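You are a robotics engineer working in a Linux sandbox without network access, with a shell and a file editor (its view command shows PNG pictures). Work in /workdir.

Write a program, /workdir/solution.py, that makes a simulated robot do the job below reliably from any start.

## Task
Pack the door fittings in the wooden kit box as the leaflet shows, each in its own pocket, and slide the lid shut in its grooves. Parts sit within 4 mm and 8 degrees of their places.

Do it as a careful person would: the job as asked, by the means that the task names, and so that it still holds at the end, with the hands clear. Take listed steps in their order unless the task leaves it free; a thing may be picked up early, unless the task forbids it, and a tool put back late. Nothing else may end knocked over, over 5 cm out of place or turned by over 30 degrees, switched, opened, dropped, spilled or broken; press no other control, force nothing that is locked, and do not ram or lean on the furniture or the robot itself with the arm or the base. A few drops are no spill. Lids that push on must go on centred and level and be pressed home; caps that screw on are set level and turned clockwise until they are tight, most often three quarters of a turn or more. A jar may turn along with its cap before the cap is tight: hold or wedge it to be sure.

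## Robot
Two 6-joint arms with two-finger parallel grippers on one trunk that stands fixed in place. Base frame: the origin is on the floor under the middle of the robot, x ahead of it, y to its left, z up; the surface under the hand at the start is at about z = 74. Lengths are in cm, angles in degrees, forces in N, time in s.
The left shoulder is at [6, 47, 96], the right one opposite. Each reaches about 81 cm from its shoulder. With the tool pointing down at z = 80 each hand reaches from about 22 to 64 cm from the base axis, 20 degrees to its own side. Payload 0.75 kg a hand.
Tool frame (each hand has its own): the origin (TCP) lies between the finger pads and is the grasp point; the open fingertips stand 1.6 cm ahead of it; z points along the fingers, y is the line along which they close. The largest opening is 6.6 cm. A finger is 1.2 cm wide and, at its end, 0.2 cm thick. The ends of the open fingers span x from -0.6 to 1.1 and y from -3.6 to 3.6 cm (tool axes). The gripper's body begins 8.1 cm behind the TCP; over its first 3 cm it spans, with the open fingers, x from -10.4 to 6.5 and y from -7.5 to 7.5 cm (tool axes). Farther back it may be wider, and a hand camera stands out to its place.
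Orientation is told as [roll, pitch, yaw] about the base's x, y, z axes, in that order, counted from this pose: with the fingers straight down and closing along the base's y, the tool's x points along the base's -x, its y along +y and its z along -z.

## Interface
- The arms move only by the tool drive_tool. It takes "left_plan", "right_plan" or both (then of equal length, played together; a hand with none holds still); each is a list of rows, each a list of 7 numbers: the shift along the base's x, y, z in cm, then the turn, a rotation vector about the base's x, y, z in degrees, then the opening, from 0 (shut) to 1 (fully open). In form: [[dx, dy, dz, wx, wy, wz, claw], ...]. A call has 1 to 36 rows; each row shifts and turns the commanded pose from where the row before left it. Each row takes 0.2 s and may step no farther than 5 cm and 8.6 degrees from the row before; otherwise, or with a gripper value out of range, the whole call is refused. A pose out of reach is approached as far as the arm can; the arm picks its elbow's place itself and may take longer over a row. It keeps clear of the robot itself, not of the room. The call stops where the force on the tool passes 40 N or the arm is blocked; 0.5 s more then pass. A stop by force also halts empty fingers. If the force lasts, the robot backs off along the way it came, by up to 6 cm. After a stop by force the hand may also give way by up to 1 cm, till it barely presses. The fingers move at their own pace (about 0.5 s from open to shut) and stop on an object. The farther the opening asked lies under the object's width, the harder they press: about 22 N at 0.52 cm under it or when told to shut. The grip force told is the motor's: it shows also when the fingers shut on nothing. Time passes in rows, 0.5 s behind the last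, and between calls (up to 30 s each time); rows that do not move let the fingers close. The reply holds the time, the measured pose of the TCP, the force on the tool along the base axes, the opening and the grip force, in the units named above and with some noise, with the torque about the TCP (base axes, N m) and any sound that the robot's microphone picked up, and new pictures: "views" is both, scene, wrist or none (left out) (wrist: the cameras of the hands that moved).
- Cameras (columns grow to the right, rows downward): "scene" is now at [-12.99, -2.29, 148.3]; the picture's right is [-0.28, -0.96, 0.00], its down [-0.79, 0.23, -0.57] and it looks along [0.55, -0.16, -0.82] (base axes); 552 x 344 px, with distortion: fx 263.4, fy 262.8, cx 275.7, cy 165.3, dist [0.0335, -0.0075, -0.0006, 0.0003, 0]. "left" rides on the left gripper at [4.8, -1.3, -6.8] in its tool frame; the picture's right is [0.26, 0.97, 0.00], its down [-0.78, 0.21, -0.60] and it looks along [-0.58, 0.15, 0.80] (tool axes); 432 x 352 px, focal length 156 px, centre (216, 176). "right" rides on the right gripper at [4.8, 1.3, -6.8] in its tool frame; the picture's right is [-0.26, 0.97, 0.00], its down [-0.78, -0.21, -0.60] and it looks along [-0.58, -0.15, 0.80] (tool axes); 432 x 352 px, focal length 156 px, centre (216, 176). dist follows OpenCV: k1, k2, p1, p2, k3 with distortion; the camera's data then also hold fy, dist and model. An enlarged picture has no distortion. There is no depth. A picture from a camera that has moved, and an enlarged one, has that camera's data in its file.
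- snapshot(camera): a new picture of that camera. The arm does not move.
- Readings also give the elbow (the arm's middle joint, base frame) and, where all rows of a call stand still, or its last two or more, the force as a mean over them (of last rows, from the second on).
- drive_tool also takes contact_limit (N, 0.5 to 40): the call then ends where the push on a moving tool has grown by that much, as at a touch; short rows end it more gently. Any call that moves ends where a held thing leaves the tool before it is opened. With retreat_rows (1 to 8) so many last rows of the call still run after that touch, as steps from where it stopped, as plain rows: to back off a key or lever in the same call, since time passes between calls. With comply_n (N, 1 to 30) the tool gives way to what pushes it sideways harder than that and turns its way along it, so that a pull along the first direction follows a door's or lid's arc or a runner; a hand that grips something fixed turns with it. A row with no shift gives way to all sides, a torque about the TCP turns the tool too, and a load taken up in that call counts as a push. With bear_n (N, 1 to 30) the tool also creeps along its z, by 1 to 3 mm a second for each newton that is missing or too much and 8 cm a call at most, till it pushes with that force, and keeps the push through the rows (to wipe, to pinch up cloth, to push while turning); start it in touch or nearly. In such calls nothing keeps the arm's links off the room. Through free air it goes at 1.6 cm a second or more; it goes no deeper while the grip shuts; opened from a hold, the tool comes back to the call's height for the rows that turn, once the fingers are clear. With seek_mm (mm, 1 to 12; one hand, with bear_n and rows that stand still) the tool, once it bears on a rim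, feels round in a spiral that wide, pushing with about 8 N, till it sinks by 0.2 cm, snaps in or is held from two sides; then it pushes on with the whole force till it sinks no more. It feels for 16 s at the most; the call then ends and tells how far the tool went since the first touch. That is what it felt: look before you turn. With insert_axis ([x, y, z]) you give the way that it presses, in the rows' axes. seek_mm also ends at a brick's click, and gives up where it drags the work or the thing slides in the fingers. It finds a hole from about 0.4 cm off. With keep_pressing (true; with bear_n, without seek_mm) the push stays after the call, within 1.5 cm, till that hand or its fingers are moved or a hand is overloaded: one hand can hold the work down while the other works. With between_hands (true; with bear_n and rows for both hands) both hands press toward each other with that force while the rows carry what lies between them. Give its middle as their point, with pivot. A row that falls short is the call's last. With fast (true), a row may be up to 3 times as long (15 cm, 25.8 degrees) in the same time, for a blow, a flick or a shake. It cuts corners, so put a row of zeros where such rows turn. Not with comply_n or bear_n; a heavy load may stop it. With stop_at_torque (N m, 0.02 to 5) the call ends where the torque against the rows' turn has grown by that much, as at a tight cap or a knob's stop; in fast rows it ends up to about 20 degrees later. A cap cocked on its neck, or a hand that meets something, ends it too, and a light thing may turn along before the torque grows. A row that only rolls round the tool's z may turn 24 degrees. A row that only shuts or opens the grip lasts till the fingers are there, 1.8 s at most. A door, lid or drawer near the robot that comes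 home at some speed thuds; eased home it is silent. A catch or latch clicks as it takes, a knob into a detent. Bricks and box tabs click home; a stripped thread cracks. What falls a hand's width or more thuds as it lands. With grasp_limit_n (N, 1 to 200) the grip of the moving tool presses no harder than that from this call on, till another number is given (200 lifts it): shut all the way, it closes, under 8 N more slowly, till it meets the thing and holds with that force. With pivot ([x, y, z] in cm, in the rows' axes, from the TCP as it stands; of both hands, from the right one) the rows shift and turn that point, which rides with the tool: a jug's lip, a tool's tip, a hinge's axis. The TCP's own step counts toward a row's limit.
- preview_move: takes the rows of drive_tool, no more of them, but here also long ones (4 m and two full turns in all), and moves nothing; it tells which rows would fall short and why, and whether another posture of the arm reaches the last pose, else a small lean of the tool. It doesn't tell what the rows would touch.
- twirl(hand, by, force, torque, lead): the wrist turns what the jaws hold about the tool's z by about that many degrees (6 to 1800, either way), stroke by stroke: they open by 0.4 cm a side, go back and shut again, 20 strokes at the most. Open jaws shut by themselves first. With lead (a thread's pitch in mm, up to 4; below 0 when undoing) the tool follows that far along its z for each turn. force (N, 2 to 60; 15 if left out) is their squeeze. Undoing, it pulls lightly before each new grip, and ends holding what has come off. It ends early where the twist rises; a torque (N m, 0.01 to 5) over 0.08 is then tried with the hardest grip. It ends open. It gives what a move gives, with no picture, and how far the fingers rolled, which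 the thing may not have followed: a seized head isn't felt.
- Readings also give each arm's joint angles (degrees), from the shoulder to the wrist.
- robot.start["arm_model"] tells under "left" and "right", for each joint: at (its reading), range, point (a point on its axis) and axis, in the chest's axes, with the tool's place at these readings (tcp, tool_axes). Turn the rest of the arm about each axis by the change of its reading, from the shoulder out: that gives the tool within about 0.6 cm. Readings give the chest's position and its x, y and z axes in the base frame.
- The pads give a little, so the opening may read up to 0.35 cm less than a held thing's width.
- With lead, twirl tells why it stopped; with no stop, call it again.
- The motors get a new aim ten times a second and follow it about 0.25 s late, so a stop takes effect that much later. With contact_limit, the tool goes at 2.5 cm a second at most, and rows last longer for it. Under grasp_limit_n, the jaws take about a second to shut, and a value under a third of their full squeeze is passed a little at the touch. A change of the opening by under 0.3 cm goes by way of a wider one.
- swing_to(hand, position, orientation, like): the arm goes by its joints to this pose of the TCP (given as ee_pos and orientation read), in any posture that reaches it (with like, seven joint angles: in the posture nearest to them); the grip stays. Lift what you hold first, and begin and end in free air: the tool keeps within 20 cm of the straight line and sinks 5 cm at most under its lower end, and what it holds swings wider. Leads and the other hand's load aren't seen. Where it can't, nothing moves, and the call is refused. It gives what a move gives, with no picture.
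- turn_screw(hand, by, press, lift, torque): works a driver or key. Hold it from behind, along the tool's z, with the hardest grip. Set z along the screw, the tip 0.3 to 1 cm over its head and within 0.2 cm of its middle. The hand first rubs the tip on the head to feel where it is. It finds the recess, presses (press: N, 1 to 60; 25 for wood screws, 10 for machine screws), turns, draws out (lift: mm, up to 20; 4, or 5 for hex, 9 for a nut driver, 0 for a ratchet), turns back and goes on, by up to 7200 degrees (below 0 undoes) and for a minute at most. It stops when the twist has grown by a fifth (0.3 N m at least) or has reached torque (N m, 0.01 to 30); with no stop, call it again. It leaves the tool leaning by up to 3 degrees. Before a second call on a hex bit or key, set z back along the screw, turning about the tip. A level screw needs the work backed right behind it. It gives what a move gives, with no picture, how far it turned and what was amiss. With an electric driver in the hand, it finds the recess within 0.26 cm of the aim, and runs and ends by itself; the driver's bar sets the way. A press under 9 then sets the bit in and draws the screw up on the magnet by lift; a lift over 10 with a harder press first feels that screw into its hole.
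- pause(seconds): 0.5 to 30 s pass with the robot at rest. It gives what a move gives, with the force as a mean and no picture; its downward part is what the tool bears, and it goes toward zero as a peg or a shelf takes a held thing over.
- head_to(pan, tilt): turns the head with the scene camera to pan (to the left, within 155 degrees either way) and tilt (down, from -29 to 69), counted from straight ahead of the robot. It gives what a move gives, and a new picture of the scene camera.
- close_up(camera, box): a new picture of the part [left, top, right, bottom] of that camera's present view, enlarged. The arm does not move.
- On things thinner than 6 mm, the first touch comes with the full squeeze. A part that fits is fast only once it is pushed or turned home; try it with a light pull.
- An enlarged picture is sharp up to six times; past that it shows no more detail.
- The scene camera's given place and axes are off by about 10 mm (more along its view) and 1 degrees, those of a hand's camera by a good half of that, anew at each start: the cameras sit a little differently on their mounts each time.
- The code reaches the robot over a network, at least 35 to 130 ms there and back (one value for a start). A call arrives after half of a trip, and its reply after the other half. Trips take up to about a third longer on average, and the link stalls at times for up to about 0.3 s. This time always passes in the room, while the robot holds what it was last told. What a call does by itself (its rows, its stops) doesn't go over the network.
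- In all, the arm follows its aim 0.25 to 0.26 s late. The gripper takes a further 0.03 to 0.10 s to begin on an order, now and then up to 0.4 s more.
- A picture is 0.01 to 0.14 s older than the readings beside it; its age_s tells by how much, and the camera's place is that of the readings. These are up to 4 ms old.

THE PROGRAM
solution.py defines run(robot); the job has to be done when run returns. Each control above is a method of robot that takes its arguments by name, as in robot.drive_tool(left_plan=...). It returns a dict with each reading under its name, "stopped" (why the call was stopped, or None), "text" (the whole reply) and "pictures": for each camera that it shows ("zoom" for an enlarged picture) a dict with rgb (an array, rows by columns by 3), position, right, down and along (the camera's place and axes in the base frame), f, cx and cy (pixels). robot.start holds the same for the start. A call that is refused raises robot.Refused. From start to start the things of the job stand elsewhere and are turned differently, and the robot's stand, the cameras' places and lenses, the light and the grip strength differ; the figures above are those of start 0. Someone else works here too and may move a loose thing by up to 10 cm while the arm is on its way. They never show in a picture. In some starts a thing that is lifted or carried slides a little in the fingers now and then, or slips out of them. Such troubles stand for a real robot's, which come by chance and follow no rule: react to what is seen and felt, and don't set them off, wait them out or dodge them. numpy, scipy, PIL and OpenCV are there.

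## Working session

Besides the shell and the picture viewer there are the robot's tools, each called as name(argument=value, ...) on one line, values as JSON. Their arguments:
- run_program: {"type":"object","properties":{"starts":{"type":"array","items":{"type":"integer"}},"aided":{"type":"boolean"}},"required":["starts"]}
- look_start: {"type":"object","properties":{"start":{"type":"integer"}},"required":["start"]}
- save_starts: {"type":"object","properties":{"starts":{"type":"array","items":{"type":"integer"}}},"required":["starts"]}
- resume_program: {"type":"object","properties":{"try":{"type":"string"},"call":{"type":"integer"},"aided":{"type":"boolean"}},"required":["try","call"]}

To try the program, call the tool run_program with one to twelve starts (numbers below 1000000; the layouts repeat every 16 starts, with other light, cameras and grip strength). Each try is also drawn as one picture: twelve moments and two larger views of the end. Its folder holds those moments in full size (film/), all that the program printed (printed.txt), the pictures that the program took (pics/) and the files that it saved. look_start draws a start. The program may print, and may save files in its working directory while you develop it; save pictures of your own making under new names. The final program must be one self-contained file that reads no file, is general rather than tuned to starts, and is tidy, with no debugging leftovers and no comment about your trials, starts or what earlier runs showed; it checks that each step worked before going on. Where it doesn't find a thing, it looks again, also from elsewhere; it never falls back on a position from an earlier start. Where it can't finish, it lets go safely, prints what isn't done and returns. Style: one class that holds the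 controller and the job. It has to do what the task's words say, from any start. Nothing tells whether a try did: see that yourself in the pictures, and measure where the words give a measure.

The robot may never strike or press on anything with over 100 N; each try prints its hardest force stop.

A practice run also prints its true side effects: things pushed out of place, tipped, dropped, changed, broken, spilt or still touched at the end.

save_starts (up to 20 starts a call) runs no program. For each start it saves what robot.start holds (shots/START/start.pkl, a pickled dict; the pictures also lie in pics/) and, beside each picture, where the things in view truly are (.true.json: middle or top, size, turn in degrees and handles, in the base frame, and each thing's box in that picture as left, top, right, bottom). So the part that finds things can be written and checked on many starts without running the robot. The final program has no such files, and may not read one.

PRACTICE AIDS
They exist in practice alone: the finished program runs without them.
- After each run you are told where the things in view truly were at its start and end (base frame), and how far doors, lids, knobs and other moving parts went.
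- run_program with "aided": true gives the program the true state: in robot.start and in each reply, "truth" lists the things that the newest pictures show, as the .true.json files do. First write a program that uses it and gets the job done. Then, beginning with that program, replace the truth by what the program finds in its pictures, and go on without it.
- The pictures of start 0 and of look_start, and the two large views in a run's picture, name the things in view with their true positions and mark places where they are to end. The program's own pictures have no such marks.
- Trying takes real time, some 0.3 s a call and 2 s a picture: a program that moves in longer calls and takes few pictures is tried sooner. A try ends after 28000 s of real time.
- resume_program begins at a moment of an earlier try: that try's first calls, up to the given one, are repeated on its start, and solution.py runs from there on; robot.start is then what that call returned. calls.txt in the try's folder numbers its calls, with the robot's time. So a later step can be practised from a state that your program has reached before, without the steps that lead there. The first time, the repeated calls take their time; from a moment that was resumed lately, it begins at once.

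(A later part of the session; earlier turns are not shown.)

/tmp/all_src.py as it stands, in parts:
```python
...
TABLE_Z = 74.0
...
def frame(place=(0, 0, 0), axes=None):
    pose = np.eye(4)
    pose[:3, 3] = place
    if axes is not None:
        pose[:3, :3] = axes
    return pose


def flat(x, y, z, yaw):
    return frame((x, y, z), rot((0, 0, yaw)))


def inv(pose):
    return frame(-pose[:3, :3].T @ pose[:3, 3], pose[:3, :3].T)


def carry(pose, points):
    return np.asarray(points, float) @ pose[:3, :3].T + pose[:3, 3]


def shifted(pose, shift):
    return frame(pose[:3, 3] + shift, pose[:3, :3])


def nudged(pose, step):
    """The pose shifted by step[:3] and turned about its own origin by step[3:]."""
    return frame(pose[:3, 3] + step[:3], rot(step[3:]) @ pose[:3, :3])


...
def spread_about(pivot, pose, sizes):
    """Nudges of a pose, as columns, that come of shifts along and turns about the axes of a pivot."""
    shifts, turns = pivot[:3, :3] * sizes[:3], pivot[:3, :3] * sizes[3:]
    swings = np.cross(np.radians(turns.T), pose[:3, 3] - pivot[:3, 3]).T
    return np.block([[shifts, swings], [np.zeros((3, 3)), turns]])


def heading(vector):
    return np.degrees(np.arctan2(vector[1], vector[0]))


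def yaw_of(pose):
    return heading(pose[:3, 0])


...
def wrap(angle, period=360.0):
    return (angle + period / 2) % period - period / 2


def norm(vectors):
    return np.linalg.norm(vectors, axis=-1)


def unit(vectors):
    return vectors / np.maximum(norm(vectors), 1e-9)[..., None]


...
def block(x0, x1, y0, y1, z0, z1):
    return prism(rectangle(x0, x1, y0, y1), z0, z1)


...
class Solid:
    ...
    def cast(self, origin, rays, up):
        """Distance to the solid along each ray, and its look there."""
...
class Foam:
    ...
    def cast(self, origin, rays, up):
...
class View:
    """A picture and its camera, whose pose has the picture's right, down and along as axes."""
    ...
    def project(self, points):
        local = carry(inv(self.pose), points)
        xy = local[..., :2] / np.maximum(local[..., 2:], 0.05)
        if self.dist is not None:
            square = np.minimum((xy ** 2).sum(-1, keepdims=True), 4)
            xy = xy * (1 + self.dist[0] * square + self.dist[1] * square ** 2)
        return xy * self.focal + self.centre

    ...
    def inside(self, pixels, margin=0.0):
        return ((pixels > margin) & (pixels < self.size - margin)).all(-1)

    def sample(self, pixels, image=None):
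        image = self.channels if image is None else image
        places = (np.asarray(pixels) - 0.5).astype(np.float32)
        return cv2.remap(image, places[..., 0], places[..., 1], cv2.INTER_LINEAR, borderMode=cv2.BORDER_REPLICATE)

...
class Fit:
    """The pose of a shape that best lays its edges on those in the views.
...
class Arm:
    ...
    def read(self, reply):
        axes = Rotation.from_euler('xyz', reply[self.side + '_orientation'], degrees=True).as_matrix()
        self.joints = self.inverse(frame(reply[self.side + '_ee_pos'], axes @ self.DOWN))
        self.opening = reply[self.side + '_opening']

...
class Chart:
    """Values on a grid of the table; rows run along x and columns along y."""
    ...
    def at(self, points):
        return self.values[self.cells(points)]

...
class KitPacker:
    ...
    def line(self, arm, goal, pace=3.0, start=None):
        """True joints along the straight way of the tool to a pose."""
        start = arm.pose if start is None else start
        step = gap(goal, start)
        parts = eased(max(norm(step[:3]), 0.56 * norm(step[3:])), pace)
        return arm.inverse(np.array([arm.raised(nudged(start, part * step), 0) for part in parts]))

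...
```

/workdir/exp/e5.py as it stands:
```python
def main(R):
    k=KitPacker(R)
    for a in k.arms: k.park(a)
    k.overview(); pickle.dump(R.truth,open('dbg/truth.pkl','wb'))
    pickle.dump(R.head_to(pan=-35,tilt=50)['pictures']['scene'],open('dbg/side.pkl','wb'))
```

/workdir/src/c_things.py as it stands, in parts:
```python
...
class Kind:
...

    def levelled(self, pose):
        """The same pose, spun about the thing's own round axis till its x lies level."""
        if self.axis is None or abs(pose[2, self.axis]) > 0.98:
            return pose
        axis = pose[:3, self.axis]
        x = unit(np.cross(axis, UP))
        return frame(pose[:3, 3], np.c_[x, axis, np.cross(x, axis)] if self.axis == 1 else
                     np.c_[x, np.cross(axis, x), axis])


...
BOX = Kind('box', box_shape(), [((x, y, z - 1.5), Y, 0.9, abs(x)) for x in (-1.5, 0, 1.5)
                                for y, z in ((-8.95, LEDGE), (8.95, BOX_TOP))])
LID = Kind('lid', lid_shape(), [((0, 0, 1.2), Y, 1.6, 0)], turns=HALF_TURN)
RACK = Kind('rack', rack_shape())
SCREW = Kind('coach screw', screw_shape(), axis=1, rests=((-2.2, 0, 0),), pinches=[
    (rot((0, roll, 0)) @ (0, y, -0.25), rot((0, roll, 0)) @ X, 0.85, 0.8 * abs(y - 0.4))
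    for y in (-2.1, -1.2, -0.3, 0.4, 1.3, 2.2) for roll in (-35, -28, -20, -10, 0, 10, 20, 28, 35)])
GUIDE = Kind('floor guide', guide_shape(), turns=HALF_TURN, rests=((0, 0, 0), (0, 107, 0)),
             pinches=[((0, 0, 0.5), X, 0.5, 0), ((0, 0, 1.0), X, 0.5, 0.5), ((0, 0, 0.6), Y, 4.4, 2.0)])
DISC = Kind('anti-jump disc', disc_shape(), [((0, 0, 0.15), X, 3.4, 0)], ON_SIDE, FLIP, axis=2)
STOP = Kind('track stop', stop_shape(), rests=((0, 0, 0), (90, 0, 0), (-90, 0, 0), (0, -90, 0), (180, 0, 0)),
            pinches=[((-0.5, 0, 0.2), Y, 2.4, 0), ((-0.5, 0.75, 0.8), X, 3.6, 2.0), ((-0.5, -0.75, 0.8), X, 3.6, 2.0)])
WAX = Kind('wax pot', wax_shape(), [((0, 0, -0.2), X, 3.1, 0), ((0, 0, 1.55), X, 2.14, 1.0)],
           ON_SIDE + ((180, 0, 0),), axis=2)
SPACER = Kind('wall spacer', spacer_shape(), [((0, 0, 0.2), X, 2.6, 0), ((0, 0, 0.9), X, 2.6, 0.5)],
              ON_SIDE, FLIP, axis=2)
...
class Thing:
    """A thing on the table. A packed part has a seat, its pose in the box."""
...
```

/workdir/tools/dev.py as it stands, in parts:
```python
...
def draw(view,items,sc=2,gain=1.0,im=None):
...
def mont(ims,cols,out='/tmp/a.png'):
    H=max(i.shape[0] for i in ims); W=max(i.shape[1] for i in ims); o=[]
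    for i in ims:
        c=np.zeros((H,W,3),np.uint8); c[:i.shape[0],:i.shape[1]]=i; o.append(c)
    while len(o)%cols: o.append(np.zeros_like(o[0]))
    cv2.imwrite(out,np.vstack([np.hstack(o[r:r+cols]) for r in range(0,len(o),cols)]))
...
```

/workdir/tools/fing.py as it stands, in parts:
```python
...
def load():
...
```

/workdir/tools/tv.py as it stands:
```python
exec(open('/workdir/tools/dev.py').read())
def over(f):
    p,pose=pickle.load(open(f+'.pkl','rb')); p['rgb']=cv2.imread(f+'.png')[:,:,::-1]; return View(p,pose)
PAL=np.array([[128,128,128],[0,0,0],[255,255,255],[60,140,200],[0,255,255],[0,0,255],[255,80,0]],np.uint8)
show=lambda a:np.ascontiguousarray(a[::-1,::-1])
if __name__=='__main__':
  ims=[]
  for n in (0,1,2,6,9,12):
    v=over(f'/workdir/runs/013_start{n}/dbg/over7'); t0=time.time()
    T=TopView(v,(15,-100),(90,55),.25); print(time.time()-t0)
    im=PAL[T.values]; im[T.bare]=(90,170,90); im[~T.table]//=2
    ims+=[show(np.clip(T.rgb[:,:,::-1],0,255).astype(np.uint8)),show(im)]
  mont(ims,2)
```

View /tmp/a.png

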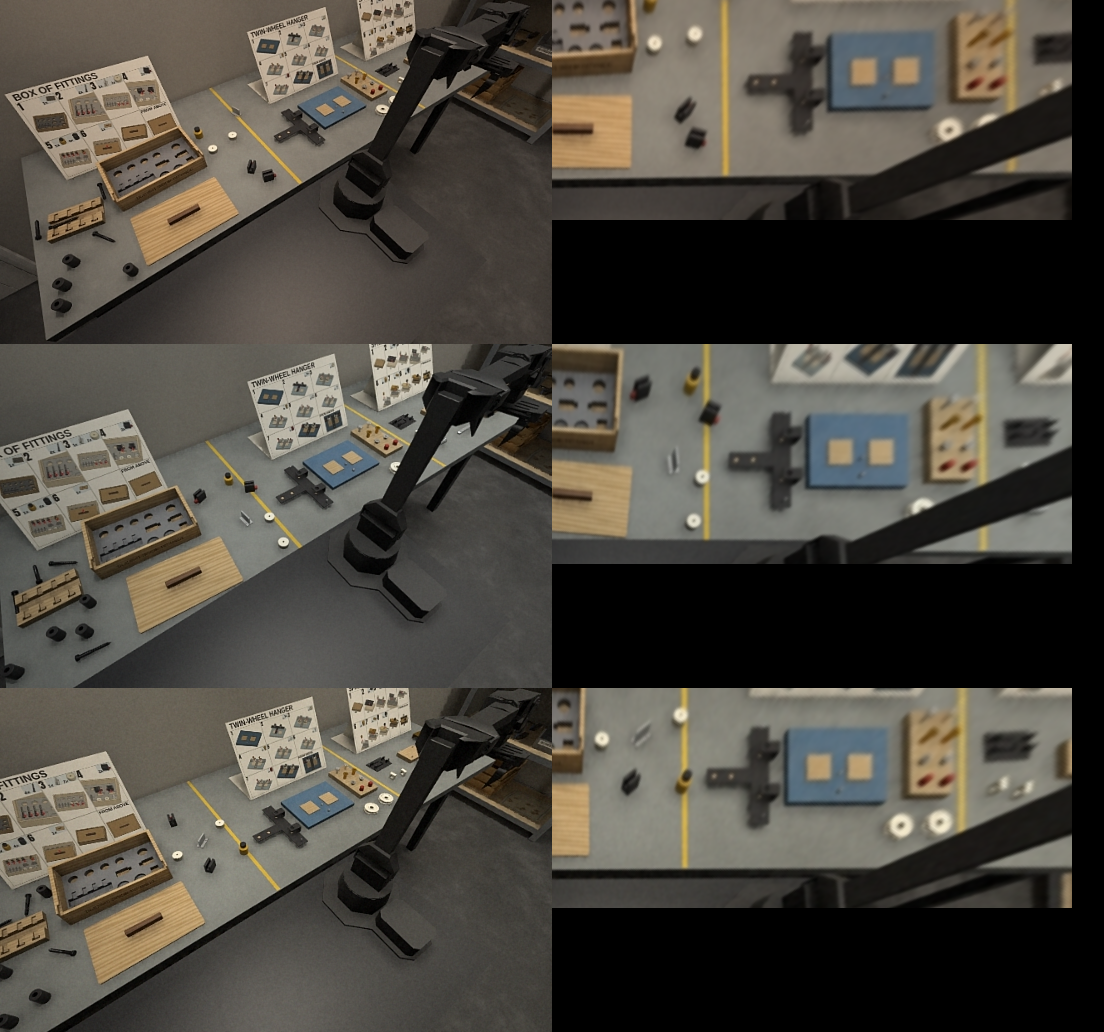

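```bash
cd /workdir; cat > src/g_finding.py <<'EOF'


# ---------------------------------------------------------------- finding things from above

GREY, DARK, WHITE, WOOD, YELLOW, RED, BLUE = range(7)
MAIN_COLOURS = {BOX: WOOD, LID: WOOD, RACK: WOOD, WAX: YELLOW, DISC: WHITE,
                STOP: DARK, SPACER: DARK, SCREW: DARK, GUIDE: GREY}


def colour_of(red, green, blue):
    """Sorts shares of the table's red, green and blue into a few colours."""
    light, tint = (red + green + blue) / 3, np.log((red + 0.04) / (np.maximum(blue, 0) + 0.04))
    return np.select([(red > 1.7 * green + 0.03) & (tint > 0.5), tint > 0.8, tint > 0.27, light < 0.48,
                      tint < -0.2, light > 1.25], [RED, YELLOW, WOOD, DARK, BLUE, WHITE], GREY)


def blurred(values, weights, size):
    """The weighted mean of values round each cell."""
    step = max(1, int(size / 2))
    small = [cv2.GaussianBlur(cv2.resize(np.float32(part), None, fx=1 / step, fy=1 / step,
                                         interpolation=cv2.INTER_AREA), (0, 0), size / step)
             for part in (values * weights[..., None], weights)]
    mean = (small[0] + 1e-7 * values[weights > 0].mean(0)) / (small[1][..., None] + 1e-7)
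    return cv2.resize(np.float32(mean), weights.shape[::-1], interpolation=cv2.INTER_LINEAR)


def grown(mask, cells):
    cells = int(round(cells))
    disk = cv2.getStructuringElement(cv2.MORPH_ELLIPSE, (2 * abs(cells) + 1,) * 2)
    return (cv2.dilate if cells > 0 else cv2.erode)(mask.astype(np.uint8), disk) > 0


def hull_of(mask):
    hull = cv2.convexHull(np.argwhere(mask)[:, ::-1].astype(np.int32))
    return cv2.fillConvexPoly(np.zeros(mask.shape, np.uint8), hull, 1) > 0


class TopView(Chart):
    """A picture laid on the table's plane. Its values are colours, judged against the table nearby.

    Unknown cells tell nothing about further things: they lie off the table or show a known thing.
    """
    DOUBT = 0.35

    def __init__(self, view, low, high, cell, table=None):
        super().__init__(low, high, cell, 0)
        self.view, self.origin, self.scene = view, view.pose[:3, 3], []
        self.points = np.dstack([self.spots(), np.full(self.values.shape, TABLE_Z)])
        pixels = view.project(self.points)
        self.shown = view.inside(pixels, 1)
        self.rgb = view.sample(pixels, cv2.GaussianBlur(view.rgb, (0, 0), 0.5)) + 1
        self.find_light()
        self.table = hull_of(self.bare) if table is None else table.at(self.points) > 0
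        self.cards = self.find_cards()
        self.covered = np.zeros_like(self.table)
        self.unknown = ~grown(self.table & self.shown, -0.2 / cell) | self.cards

    def find_light(self):
        """Spreads out from the commonest grey, following the light, to find the bare table."""
        x, y, _ = np.moveaxis(self.points, -1, 0)
        middle = (np.abs(x - 48) < 18) & (np.abs(y + 5) < 38) & self.shown
        shade = np.median(self.rgb[middle & (np.ptp(self.rgb, axis=2) < 0.3 * self.rgb.mean(2))], axis=0)
        for _ in range(8):
            red, green, blue = np.moveaxis(self.rgb / shade, -1, 0)
            self.values, self.light = colour_of(red, green, blue), np.log((red + green + blue) / 3)
            plain = (np.abs(np.log(red / blue)) < 0.11) & (np.abs(self.light) < 0.17) & self.shown
            self.line = grown((self.values == YELLOW) & (self.light > -0.25), 0.5 / self.cell)
            labels = ndimage.label(grown(plain | self.line, -1))[0]
            self.bare = grown(labels == np.argmax(np.bincount(labels[middle], minlength=2)[1:]) + 1, 1)
            shade = blurred(self.rgb, self.bare & ~self.line | ~self.bare.any(), 3.5 / self.cell)

    def find_cards(self):
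        """Where leaflets show: they are large and white."""
        white = self.values == WHITE
        labels, count = ndimage.label(grown(white, 0.6 / self.cell))
        cards = np.zeros_like(white)
        for label in 1 + np.flatnonzero(ndimage.sum(white, labels, 1 + np.arange(count)) * self.cell ** 2 > 45):
            cards |= hull_of(labels == label)
        return cards

    def likeness(self, shape, pose, margin):
        """The window of cells round a thing, where it would show in them, and in which colours."""
        corners = carry(pose, shape.corners) - self.origin
        shadow = self.origin + corners * (TABLE_Z - self.origin[2]) / np.minimum(corners[:, 2:], -1)
        rows, columns = self.cells(np.array([shadow.min(0) - margin, shadow.max(0) + margin]))
        window = np.s_[rows[0]:rows[1] + 1, columns[0]:columns[1] + 1]
        rays = unit(self.points[window] - self.origin)
        depth, look = cast([(shape, pose)], self.origin, rays.reshape(-1, 3))
        light, warmth = look.T.reshape(2, *rays.shape[:2])
        colours = colour_of(light + warmth / 2, light, light - warmth / 2)
        return window, np.isfinite(depth).reshape(light.shape), colours

    def explain(self, shape, pose, open_topped=False):
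        """Takes note of a known thing. Others may still show on top of an open one."""
        window, shown, colours = self.likeness(shape, pose, 1.0)
        explained = grown(shown, 0.35 / self.cell)
        self.covered[window] |= explained
        if open_topped:
            alike = [grown(shown & (colours == colour), 0.35 / self.cell) & (self.values[window] == colour)
                     for colour in np.unique(colours[shown])]
            explained &= np.any(alike + [~grown(shown, -0.2 / self.cell)], axis=0)
        self.unknown[window] |= explained
        self.scene.append((shape, pose))

    def evidence(self, kind):
        """For each colour that a thing may have, how far each cell speaks for it."""
        def signs(sure, akin):
            return np.float32(np.select([self.unknown, sure, akin], [self.DOUBT, 1.0, 0.1], -0.6))

        seen = self.values
        pale = np.isin(seen, (GREY, WHITE, BLUE))
        if kind.shape.shiny:
            odd = signs(pale & (np.abs(self.light) > 0.1) & ~self.line, pale | self.line)
            return {GREY: odd, WHITE: odd}
        warm = np.isin(seen, (WOOD, YELLOW, RED))
        return {GREY: signs(pale & ~self.bare, pale), WHITE: signs(seen == WHITE, pale & (self.light > 0.1)),
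                DARK: signs(seen == DARK, (self.light < -0.4) & (seen != WOOD)),
                WOOD: signs(seen == WOOD, warm | (seen == DARK)),
                YELLOW: signs(seen == RED if kind is STOP else warm & ~self.bare, warm | (seen == DARK))}

    def match(self, kind, pose, layers, reach):
        """Slides a thing's likeness about a pose. Returns how well it matches at best, and where."""
        window, shown, colours = self.likeness(kind.shape, pose, 0.8)
        if shown.sum() < 10:
            return -1.0, pose
        pad = int(reach / self.cell)
        cells = np.ix_(*(np.clip(np.arange(part.start - pad, part.stop + pad), 0, size - 1)
                         for part, size in zip(window, self.values.shape)))

        def slid(layer, mask):
            return cv2.matchTemplate(np.float32(layer), np.float32(mask), cv2.TM_CCORR)

        ring = grown(shown, 0.7 / self.cell) & ~grown(shown, 0.3 / self.cell)
        scores = -0.7 * slid(layers[MAIN_COLOURS[kind]][cells] == 1, ring / max(ring.sum(), 1))
        for colour in layers.keys() & set(colours[shown]):
            scores += slid(layers[colour][cells], (shown & (colours == colour)) / shown.sum())
        best = np.unravel_index(scores.argmax(), scores.shape)
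        return scores[best], shifted(pose, (*(self.cell * (np.array(best) - pad)), 0))

    def seeds(self, kind, layers):
        """The middles of the patches that have a thing's main colour."""
        size = 0.4 * kind.radius / self.cell
        soft = cv2.GaussianBlur(np.float32(layers[MAIN_COLOURS[kind]] == 1), (0, 0), size)
        peaks = (soft == ndimage.maximum_filter(soft, int(3 * size))) & (soft > (0.09 if kind is SCREW else 0.25))
        labels, count = ndimage.label(peaks)
        return [self.points[part][0, 0] for part in ndimage.find_objects(labels, count)]

    def best_near(self, kind, seed, layers, rests):
        """The pose near a seed in which a thing matches best, and how well."""
        trials = []
        for rest in rests:
            place = self.origin + (seed - self.origin) * (1 - rest[2, 3] / (self.origin[2] - TABLE_Z))
            trials += [self.match(kind, flat(*place[:2], TABLE_Z, yaw) @ rest, layers, 0.7 * kind.radius + 0.5)
                       for yaw in kind.yaws(rest, 12)]
        pose = max(trials, key=lambda trial: trial[0])[1]
        return max((self.match(kind, nudged(pose, (0, 0, 0, 0, 0, turn)), layers, 0.2 * kind.radius)
                    for turn in (0, -6, -3, 3, 6)), key=lambda trial: trial[0])

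    def supported(self, kind, pose):
        """A pose found on the table, slid along the line of sight till it lies on top of the known things."""
        foot = carry(pose, 0.7 * kind.shape.corners)[:, :2] - pose[:2, 3]
        ray = (self.origin - pose[:3, 3]) / (self.origin[2] - pose[2, 3])
        for rise in np.arange(3.0, 0, -0.2):
            spots = np.vstack([foot, 0.5 * foot]) + (pose[:3, 3] + rise * ray)[:2]
            tops = np.max([0 * spots[:, 0]] + [piece.tops(place, spots) for shape, place in self.scene
                                               if shape in (BOX.shape, RACK.shape) for piece in shape.pieces], 0)
            if abs(np.percentile(tops, 65) - TABLE_Z - rise) < 0.15 and (tops > 0).mean() > 0.7:
                return shifted(pose, ray * (rise - (0.5 if kind is SCREW and rise > 1.5 else 0)))
        return pose

    def fitted(self, kind, pose):
        """The pose corrected by the edges in the picture, and the share of these that was found."""
        large, pose = kind.radius > 5, pose if kind.radius > 5 else self.supported(kind, pose)
        turn = 0.01 if len(kind.yaws(pose, 12)) == 1 else 2 if large else 5
        spread = (0.6, 0.6, 0.01, 0.01, 0.01, turn) if large else (0.25, 0.25, 0.01, 0.01, 0.01, turn)
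        near = [(shape, place) for shape, place in self.scene if norm(place[:3, 3] - pose[:3, 3]) < 26]
        fit = Fit([self.view], kind.shape, pose, spread_about(frame(pose[:3, 3]), pose, spread), near)
        return fit.pose, fit.share

    def find(self, kind, count=1, any_way_up=False):
        """Up to a number of things of a kind, the clearest first."""
        found, trials = [], {}
        while len(found) < count:
            layers = self.evidence(kind)
            seeds = [tuple(seed) for seed in self.seeds(kind, layers)]
            for seed in set(seeds) - trials.keys():
                score, pose = self.best_near(kind, np.array(seed), layers, kind.rests[:None if any_way_up else 1])
                pose, share = self.fitted(kind, pose) if score > 0.3 else (pose, 0)
                trials[seed] = score + 0.5 * share, pose, score, share
            merit, pose, *more = max((trials[seed] for seed in seeds), key=lambda trial: trial[0], default=(0, None))
            self.debug = sorted([tuple(np.round(t[2:],2).tolist()) for t in (trials[s] for s in seeds)], key=lambda t:-t[0]-.5*t[1])[1:2]
            if merit < 0.62:
                break
            found.append(Thing(kind, pose)); found[-1].more = np.round(more,2), self.debug
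            self.explain(kind.shape, pose, kind is RACK)
            trials = {seed: trial for seed, trial in trials.items() if norm(seed - pose[:3, 3]) > 3 * kind.radius}
        return found
EOF
python3 - <<'EOF'
import re
p='/workdir/src/c_things.py'; s=open(p).read()
s=s.replace('''    def levelled(self, pose):''','''    def yaws(self, pose, step):
        """The turns about the upright, a step apart, that make the thing look different from its present pose."""
        if self.axis == 2:
            return range(0, 1 if abs(pose[2, 2]) > 0.98 else 180 if len(self.turns) > 24 else 360, step)
        return range(0, 360 // len(self.turns) if pose[2, 2] > 0.98 else 360, step)

    def levelled(self, pose):''')
open(p,'w').write(s)
EOF
cat > tools/findtest.py <<'EOF'
exec(open('/workdir/tools/tv.py').read().split("if __name__")[0])
KINDS=[BOX,LID,RACK,SCREW,GUIDE,DISC,STOP,WAX,SPACER]
kind_of=lambda t:[x for x in KINDS if x.name in t['name']][0]
ims=[]
for d in sys.argv[1:]:
    f=sorted(glob.glob(f'/workdir/runs/*_start{d}/dbg/over7.png'))[-1][:-4]
    v=over(f); t0=time.time()
    if os.path.exists(f[:-5]+'truth.pkl'): truth=pickle.load(open(f[:-5]+'truth.pkl','rb'))
    else: truth=[l[3]['truth'] for l in pickle.load(open(f[:-5]+'log.pkl','rb')) if l[1]=='head_to'][0]
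    W=TopView(v,(15,-100),(90,55),.25); big=W.find(LID)+W.find(BOX)
    print(d,'big',[(b.kind.name,b.more) for b in big],round(time.time()-t0,1))
    tb=[t for t in truth if kind_of(t) is BOX][0]; Q=flat(*tb['centre'][:2],74,tb['yaw'])
    b=big[1].pose; fit=Fit([v],BOX.shape,b,spread_about(v.pose,b,(1,1,1.5,1,1,1)))
    tl=[t for t in truth if kind_of(t) is LID][0]
    v=View(v.picture,Q@inv(fit.pose)@v.pose)
    W=TopView(v,(15,-100),(90,55),.25); big=W.find(LID)+W.find(BOX)+W.find(RACK)
    tab=Chart((15,-100),(90,55),.25,0); tab.values[:]=W.table
    T=TopView(v,(18,-62),(84,52),.15,tab)
    for b in big: T.explain(b.kind.shape,b.pose,b.kind is RACK)
    things=list(big)
    for k,n in ((WAX,1),(DISC,2),(STOP,2),(SPACER,4),(SCREW,4),(GUIDE,1)):
        g=T.find(k,n); things+=g
        if len(g)<n: print('  MISSING',k.name,T.debug)
    print('  time',round(time.time()-t0,1),'boxfit',round(fit.share,2))
    for th in things:
        c=[t for t in truth if kind_of(t) is th.kind]
        if c:
            t=min(c,key=lambda t:norm(np.array(t['centre'])-th.place)); e=th.place-t['centre']; ye=0 if th.kind.axis==2 else wrap(yaw_of(th.pose)-t['yaw'],360/len(th.kind.turns))
            if th.kind is SCREW: ye=wrap(heading(th.pose[:3,1])-90-t['yaw'])
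            if norm(e[:2])>.6 or abs(ye)>8 or th.more[0]@[1,.5]<.95 or (th.kind.radius<5 and abs(e[2])>.2) or '-v' in os.environ.get('V',''): print('   ',th.kind.name,th.place,e,int(ye),th.more)
        else: print('   ',th.kind.name,th.place,int(yaw_of(th.pose)),th.more)
    im=PAL[T.values]; im[T.bare]=(90,170,90); im[T.unknown]=im[T.unknown]//2+60
    im2=draw(v,[(t.kind.shape,t.pose,[]) for t in things],1); px=v.project(block(22,80,-54,50,74,78)); a=np.maximum(px.min(0),0).astype(int); b=px.max(0).astype(int)
    ims+=[im2[a[1]:b[1],a[0]:b[0]],show(im)]
mont(ims,2)
EOF
python3 tools/findtest.py 0 1 2
```

```text
0 big [('lid', (array([0.98, 0.8 ]), [(0.48, 0.28)])), ('box', (array([0.75, 0.65]), [(0.36, 0.08)]))] 8.3
  time 45.3 boxfit 0.97
    rack [54.   21.77 74.  ] [14.   54.57 -1.8 ] -51 (array([0.83, 0.94]), [(0.83, 0.47)])
    wax pot [ 66.71 -24.42  76.3 ] [ 0.11 -0.02  0.  ] 0 (array([0.37, 0.99]), [(0.39, 0.22)])
    track stop [ 39.98 -32.84  75.8 ] -46 (array([0.87, 0.97]), [(0.8, 0.96)])
    track stop [ 32.79 -35.47  75.8 ] -106 (array([0.8 , 0.96]), [(0.75, 0.33)])
    coach screw [ 44.94 -52.06  74.59] [-15.56 -65.46  -0.01] 93 (array([0.67, 0.63]), [(0.65, 0.66)])
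    coach screw [53.78 25.32 76.09] [-0.82  0.32  0.89] 175 (array([0.65, 0.66]), [(0.62, 0.55)])
1 big [('lid', (array([0.95, 0.86]), [(0.28, 0.0)])), ('box', (array([0.8, 0.8]), [(0.17, 0.0)]))] 3.5
  time 25.7 boxfit 0.97
    rack [53.33 22.5  74.  ] [ 0.93 52.5  -1.8 ] 60 (array([0.9 , 0.94]), [(0.76, 0.36)])
    track stop [ 52.39 -30.07  75.8 ] -151 (array([0.77, 0.89]), [(0.7, 0.9)])
    track stop [ 60.98 -37.37  75.8 ] 142 (array([0.7, 0.9]), [(0.76, 0.32)])
2 big [('lid', (array([0.96, 0.66]), [(0.62, 0.22)])), ('box', (array([0.79, 0.55]), [(0.59, 0.11)]))] 4.5
  time 24.0 boxfit 0.96
    rack [58.32 17.52 74.  ] [-1.88 50.62 -1.8 ] -5 (array([0.89, 0.71]), [(0.81, 0.16)])
    wax pot [ 65.88 -36.92  76.3 ] [ 0.18 -0.02  0.  ] 0 (array([0.46, 0.95]), [(0.47, 0.1)])
    track stop [ 42.01 -36.36  75.8 ] 16 (array([0.88, 0.93]), [(0.77, 0.9)])
    track stop [ 60.28 -33.    75.8 ] 99 (array([0.77, 0.9 ]), [(0.67, 0.47)])
```

View /tmp/a.png

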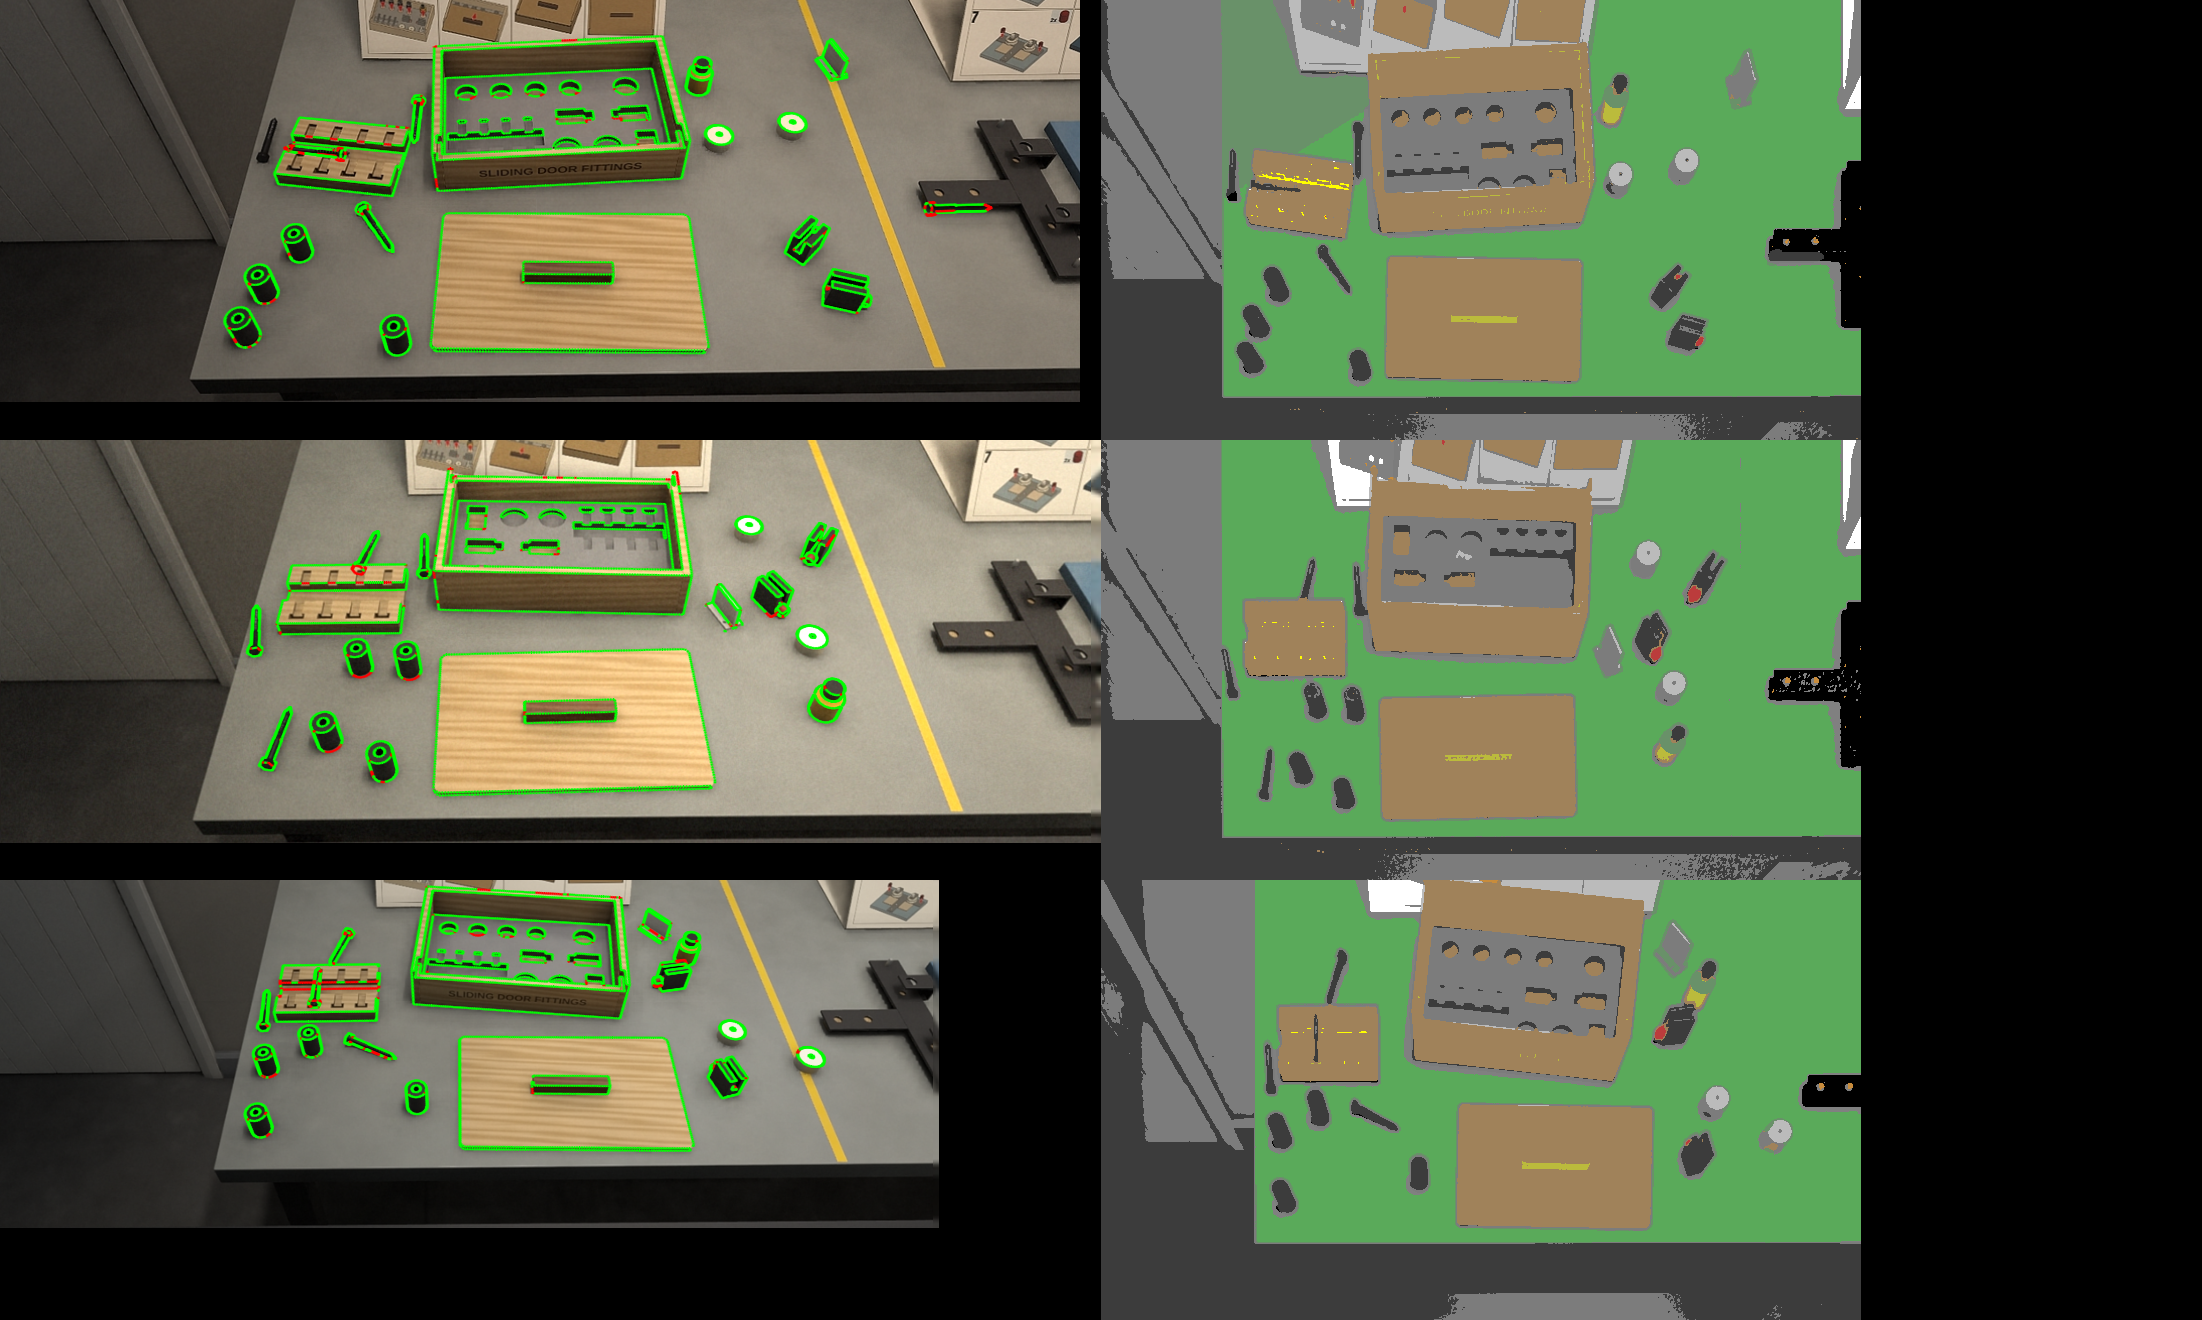

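```bash
cd /workdir; cat > /tmp/t.py <<'EOF'
exec(open('/workdir/tools/tv.py').read().split("if __name__")[0])
import re
ims=[]
for f in sorted(glob.glob('runs/01[012]_start*/dbg/*rack.pkl'))[:40]:
    views,n,guess,sp,others,pose=pickle.load(open(f,'rb')); v=View(*views[0])
    print(f,v.pose[:3,3],pose[:3,3])
    ims.append(draw(v,[(RACK.shape,pose,[])],2,1.3))
mont(ims[:4],2)
EOF
python3 /tmp/t.py
```

```text
Traceback (most recent call last):
  File "/tmp/t.py", line 8, in <module>
    mont(ims[:4],2)
    ~~~~^^^^^^^^^^^
  File "<string>", line 19, in mont
ValueError: max() iterable argument is empty
```

View /tmp/a.png

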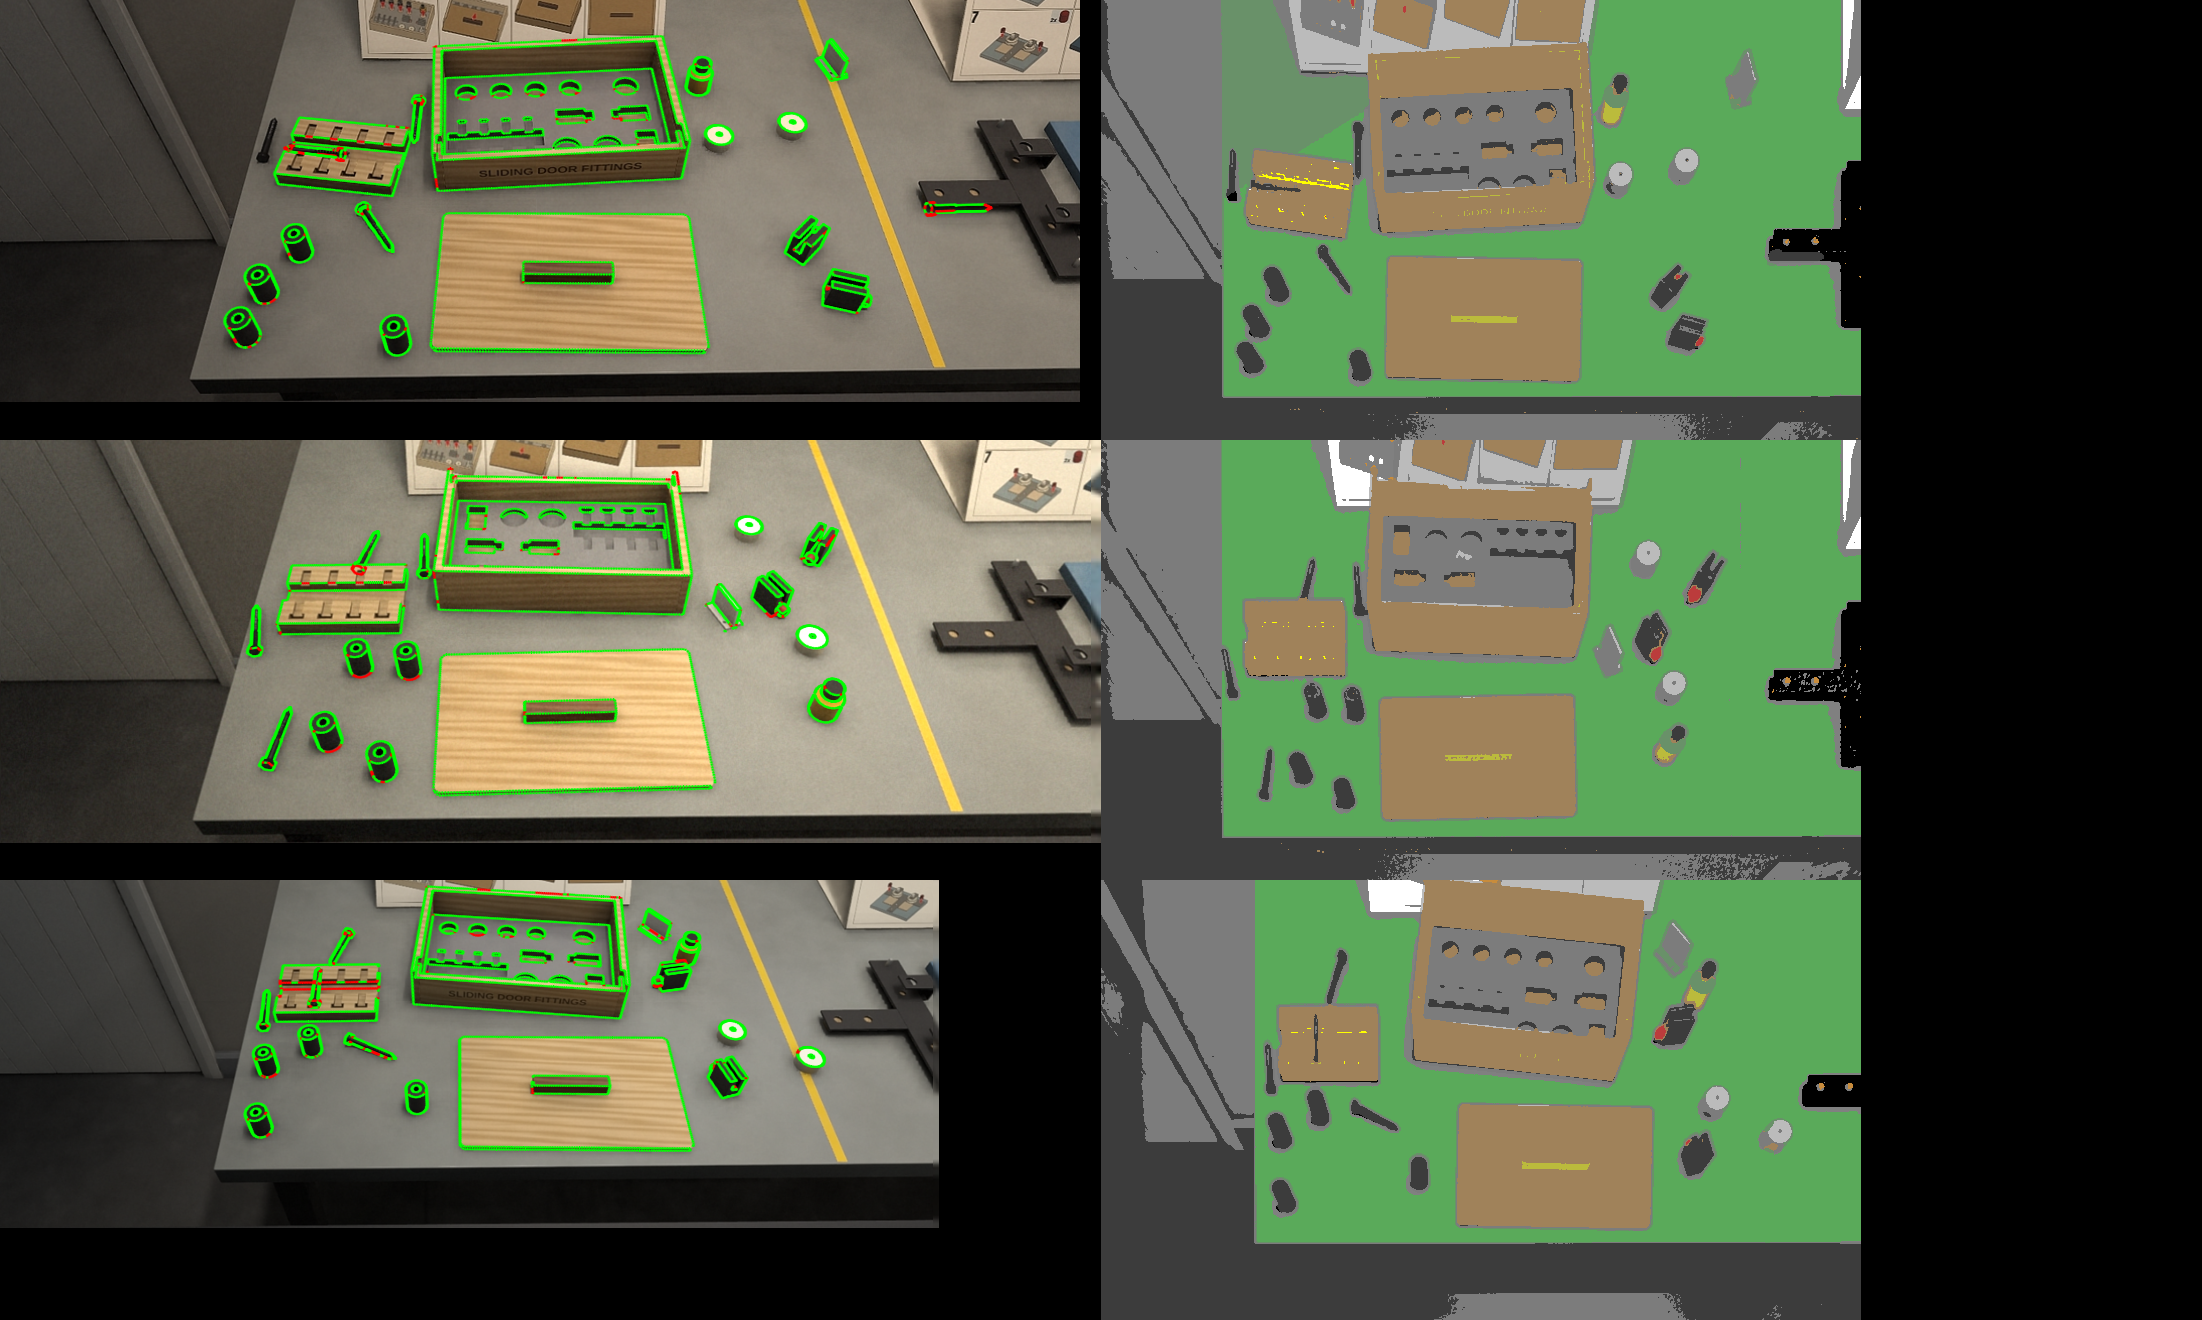

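```bash
cd /workdir; cat > /tmp/t.py <<'EOF'
exec(open('/workdir/tools/tv.py').read().split("if __name__")[0])
ims=[]
for n,c in ((0,(645,485)),(1,None),(2,None),(9,None)):
    v=over(f'/workdir/runs/013_start{n}/dbg/over7'); W=TopView(v,(15,-100),(90,55),.25); W.find(LID);W.find(BOX); r=W.find(RACK)[0]
    if yaw_of(r.pose)>0: r.pose=r.pose@flat(0,0,0,180)
    g=np.moveaxis(np.indices((300,400)),0,-1)*.05
    pts=carry(r.pose,np.dstack([g[...,1]-10,7.5-g[...,0],np.full((300,400),2.)]))
    im=np.clip(v.sample(v.project(pts),v.rgb)[:,:,::-1]*1.3,0,255).astype(np.uint8); im=cv2.resize(im,None,fx=1.5,fy=1.5,interpolation=cv2.INTER_CUBIC)
    for i in range(-10,10): cv2.line(im,(int((i+10)*30),0),(int((i+10)*30),8 if i%5 else 20),(0,255,0))
    for i in range(-7,8): cv2.line(im,(0,int((7.5-i)*30)),(8 if i%5 else 20,int((7.5-i)*30)),(0,255,0))
    ims.append(im)
mont(ims,2)
EOF
python3 /tmp/t.py
```

```text
(no output)
```

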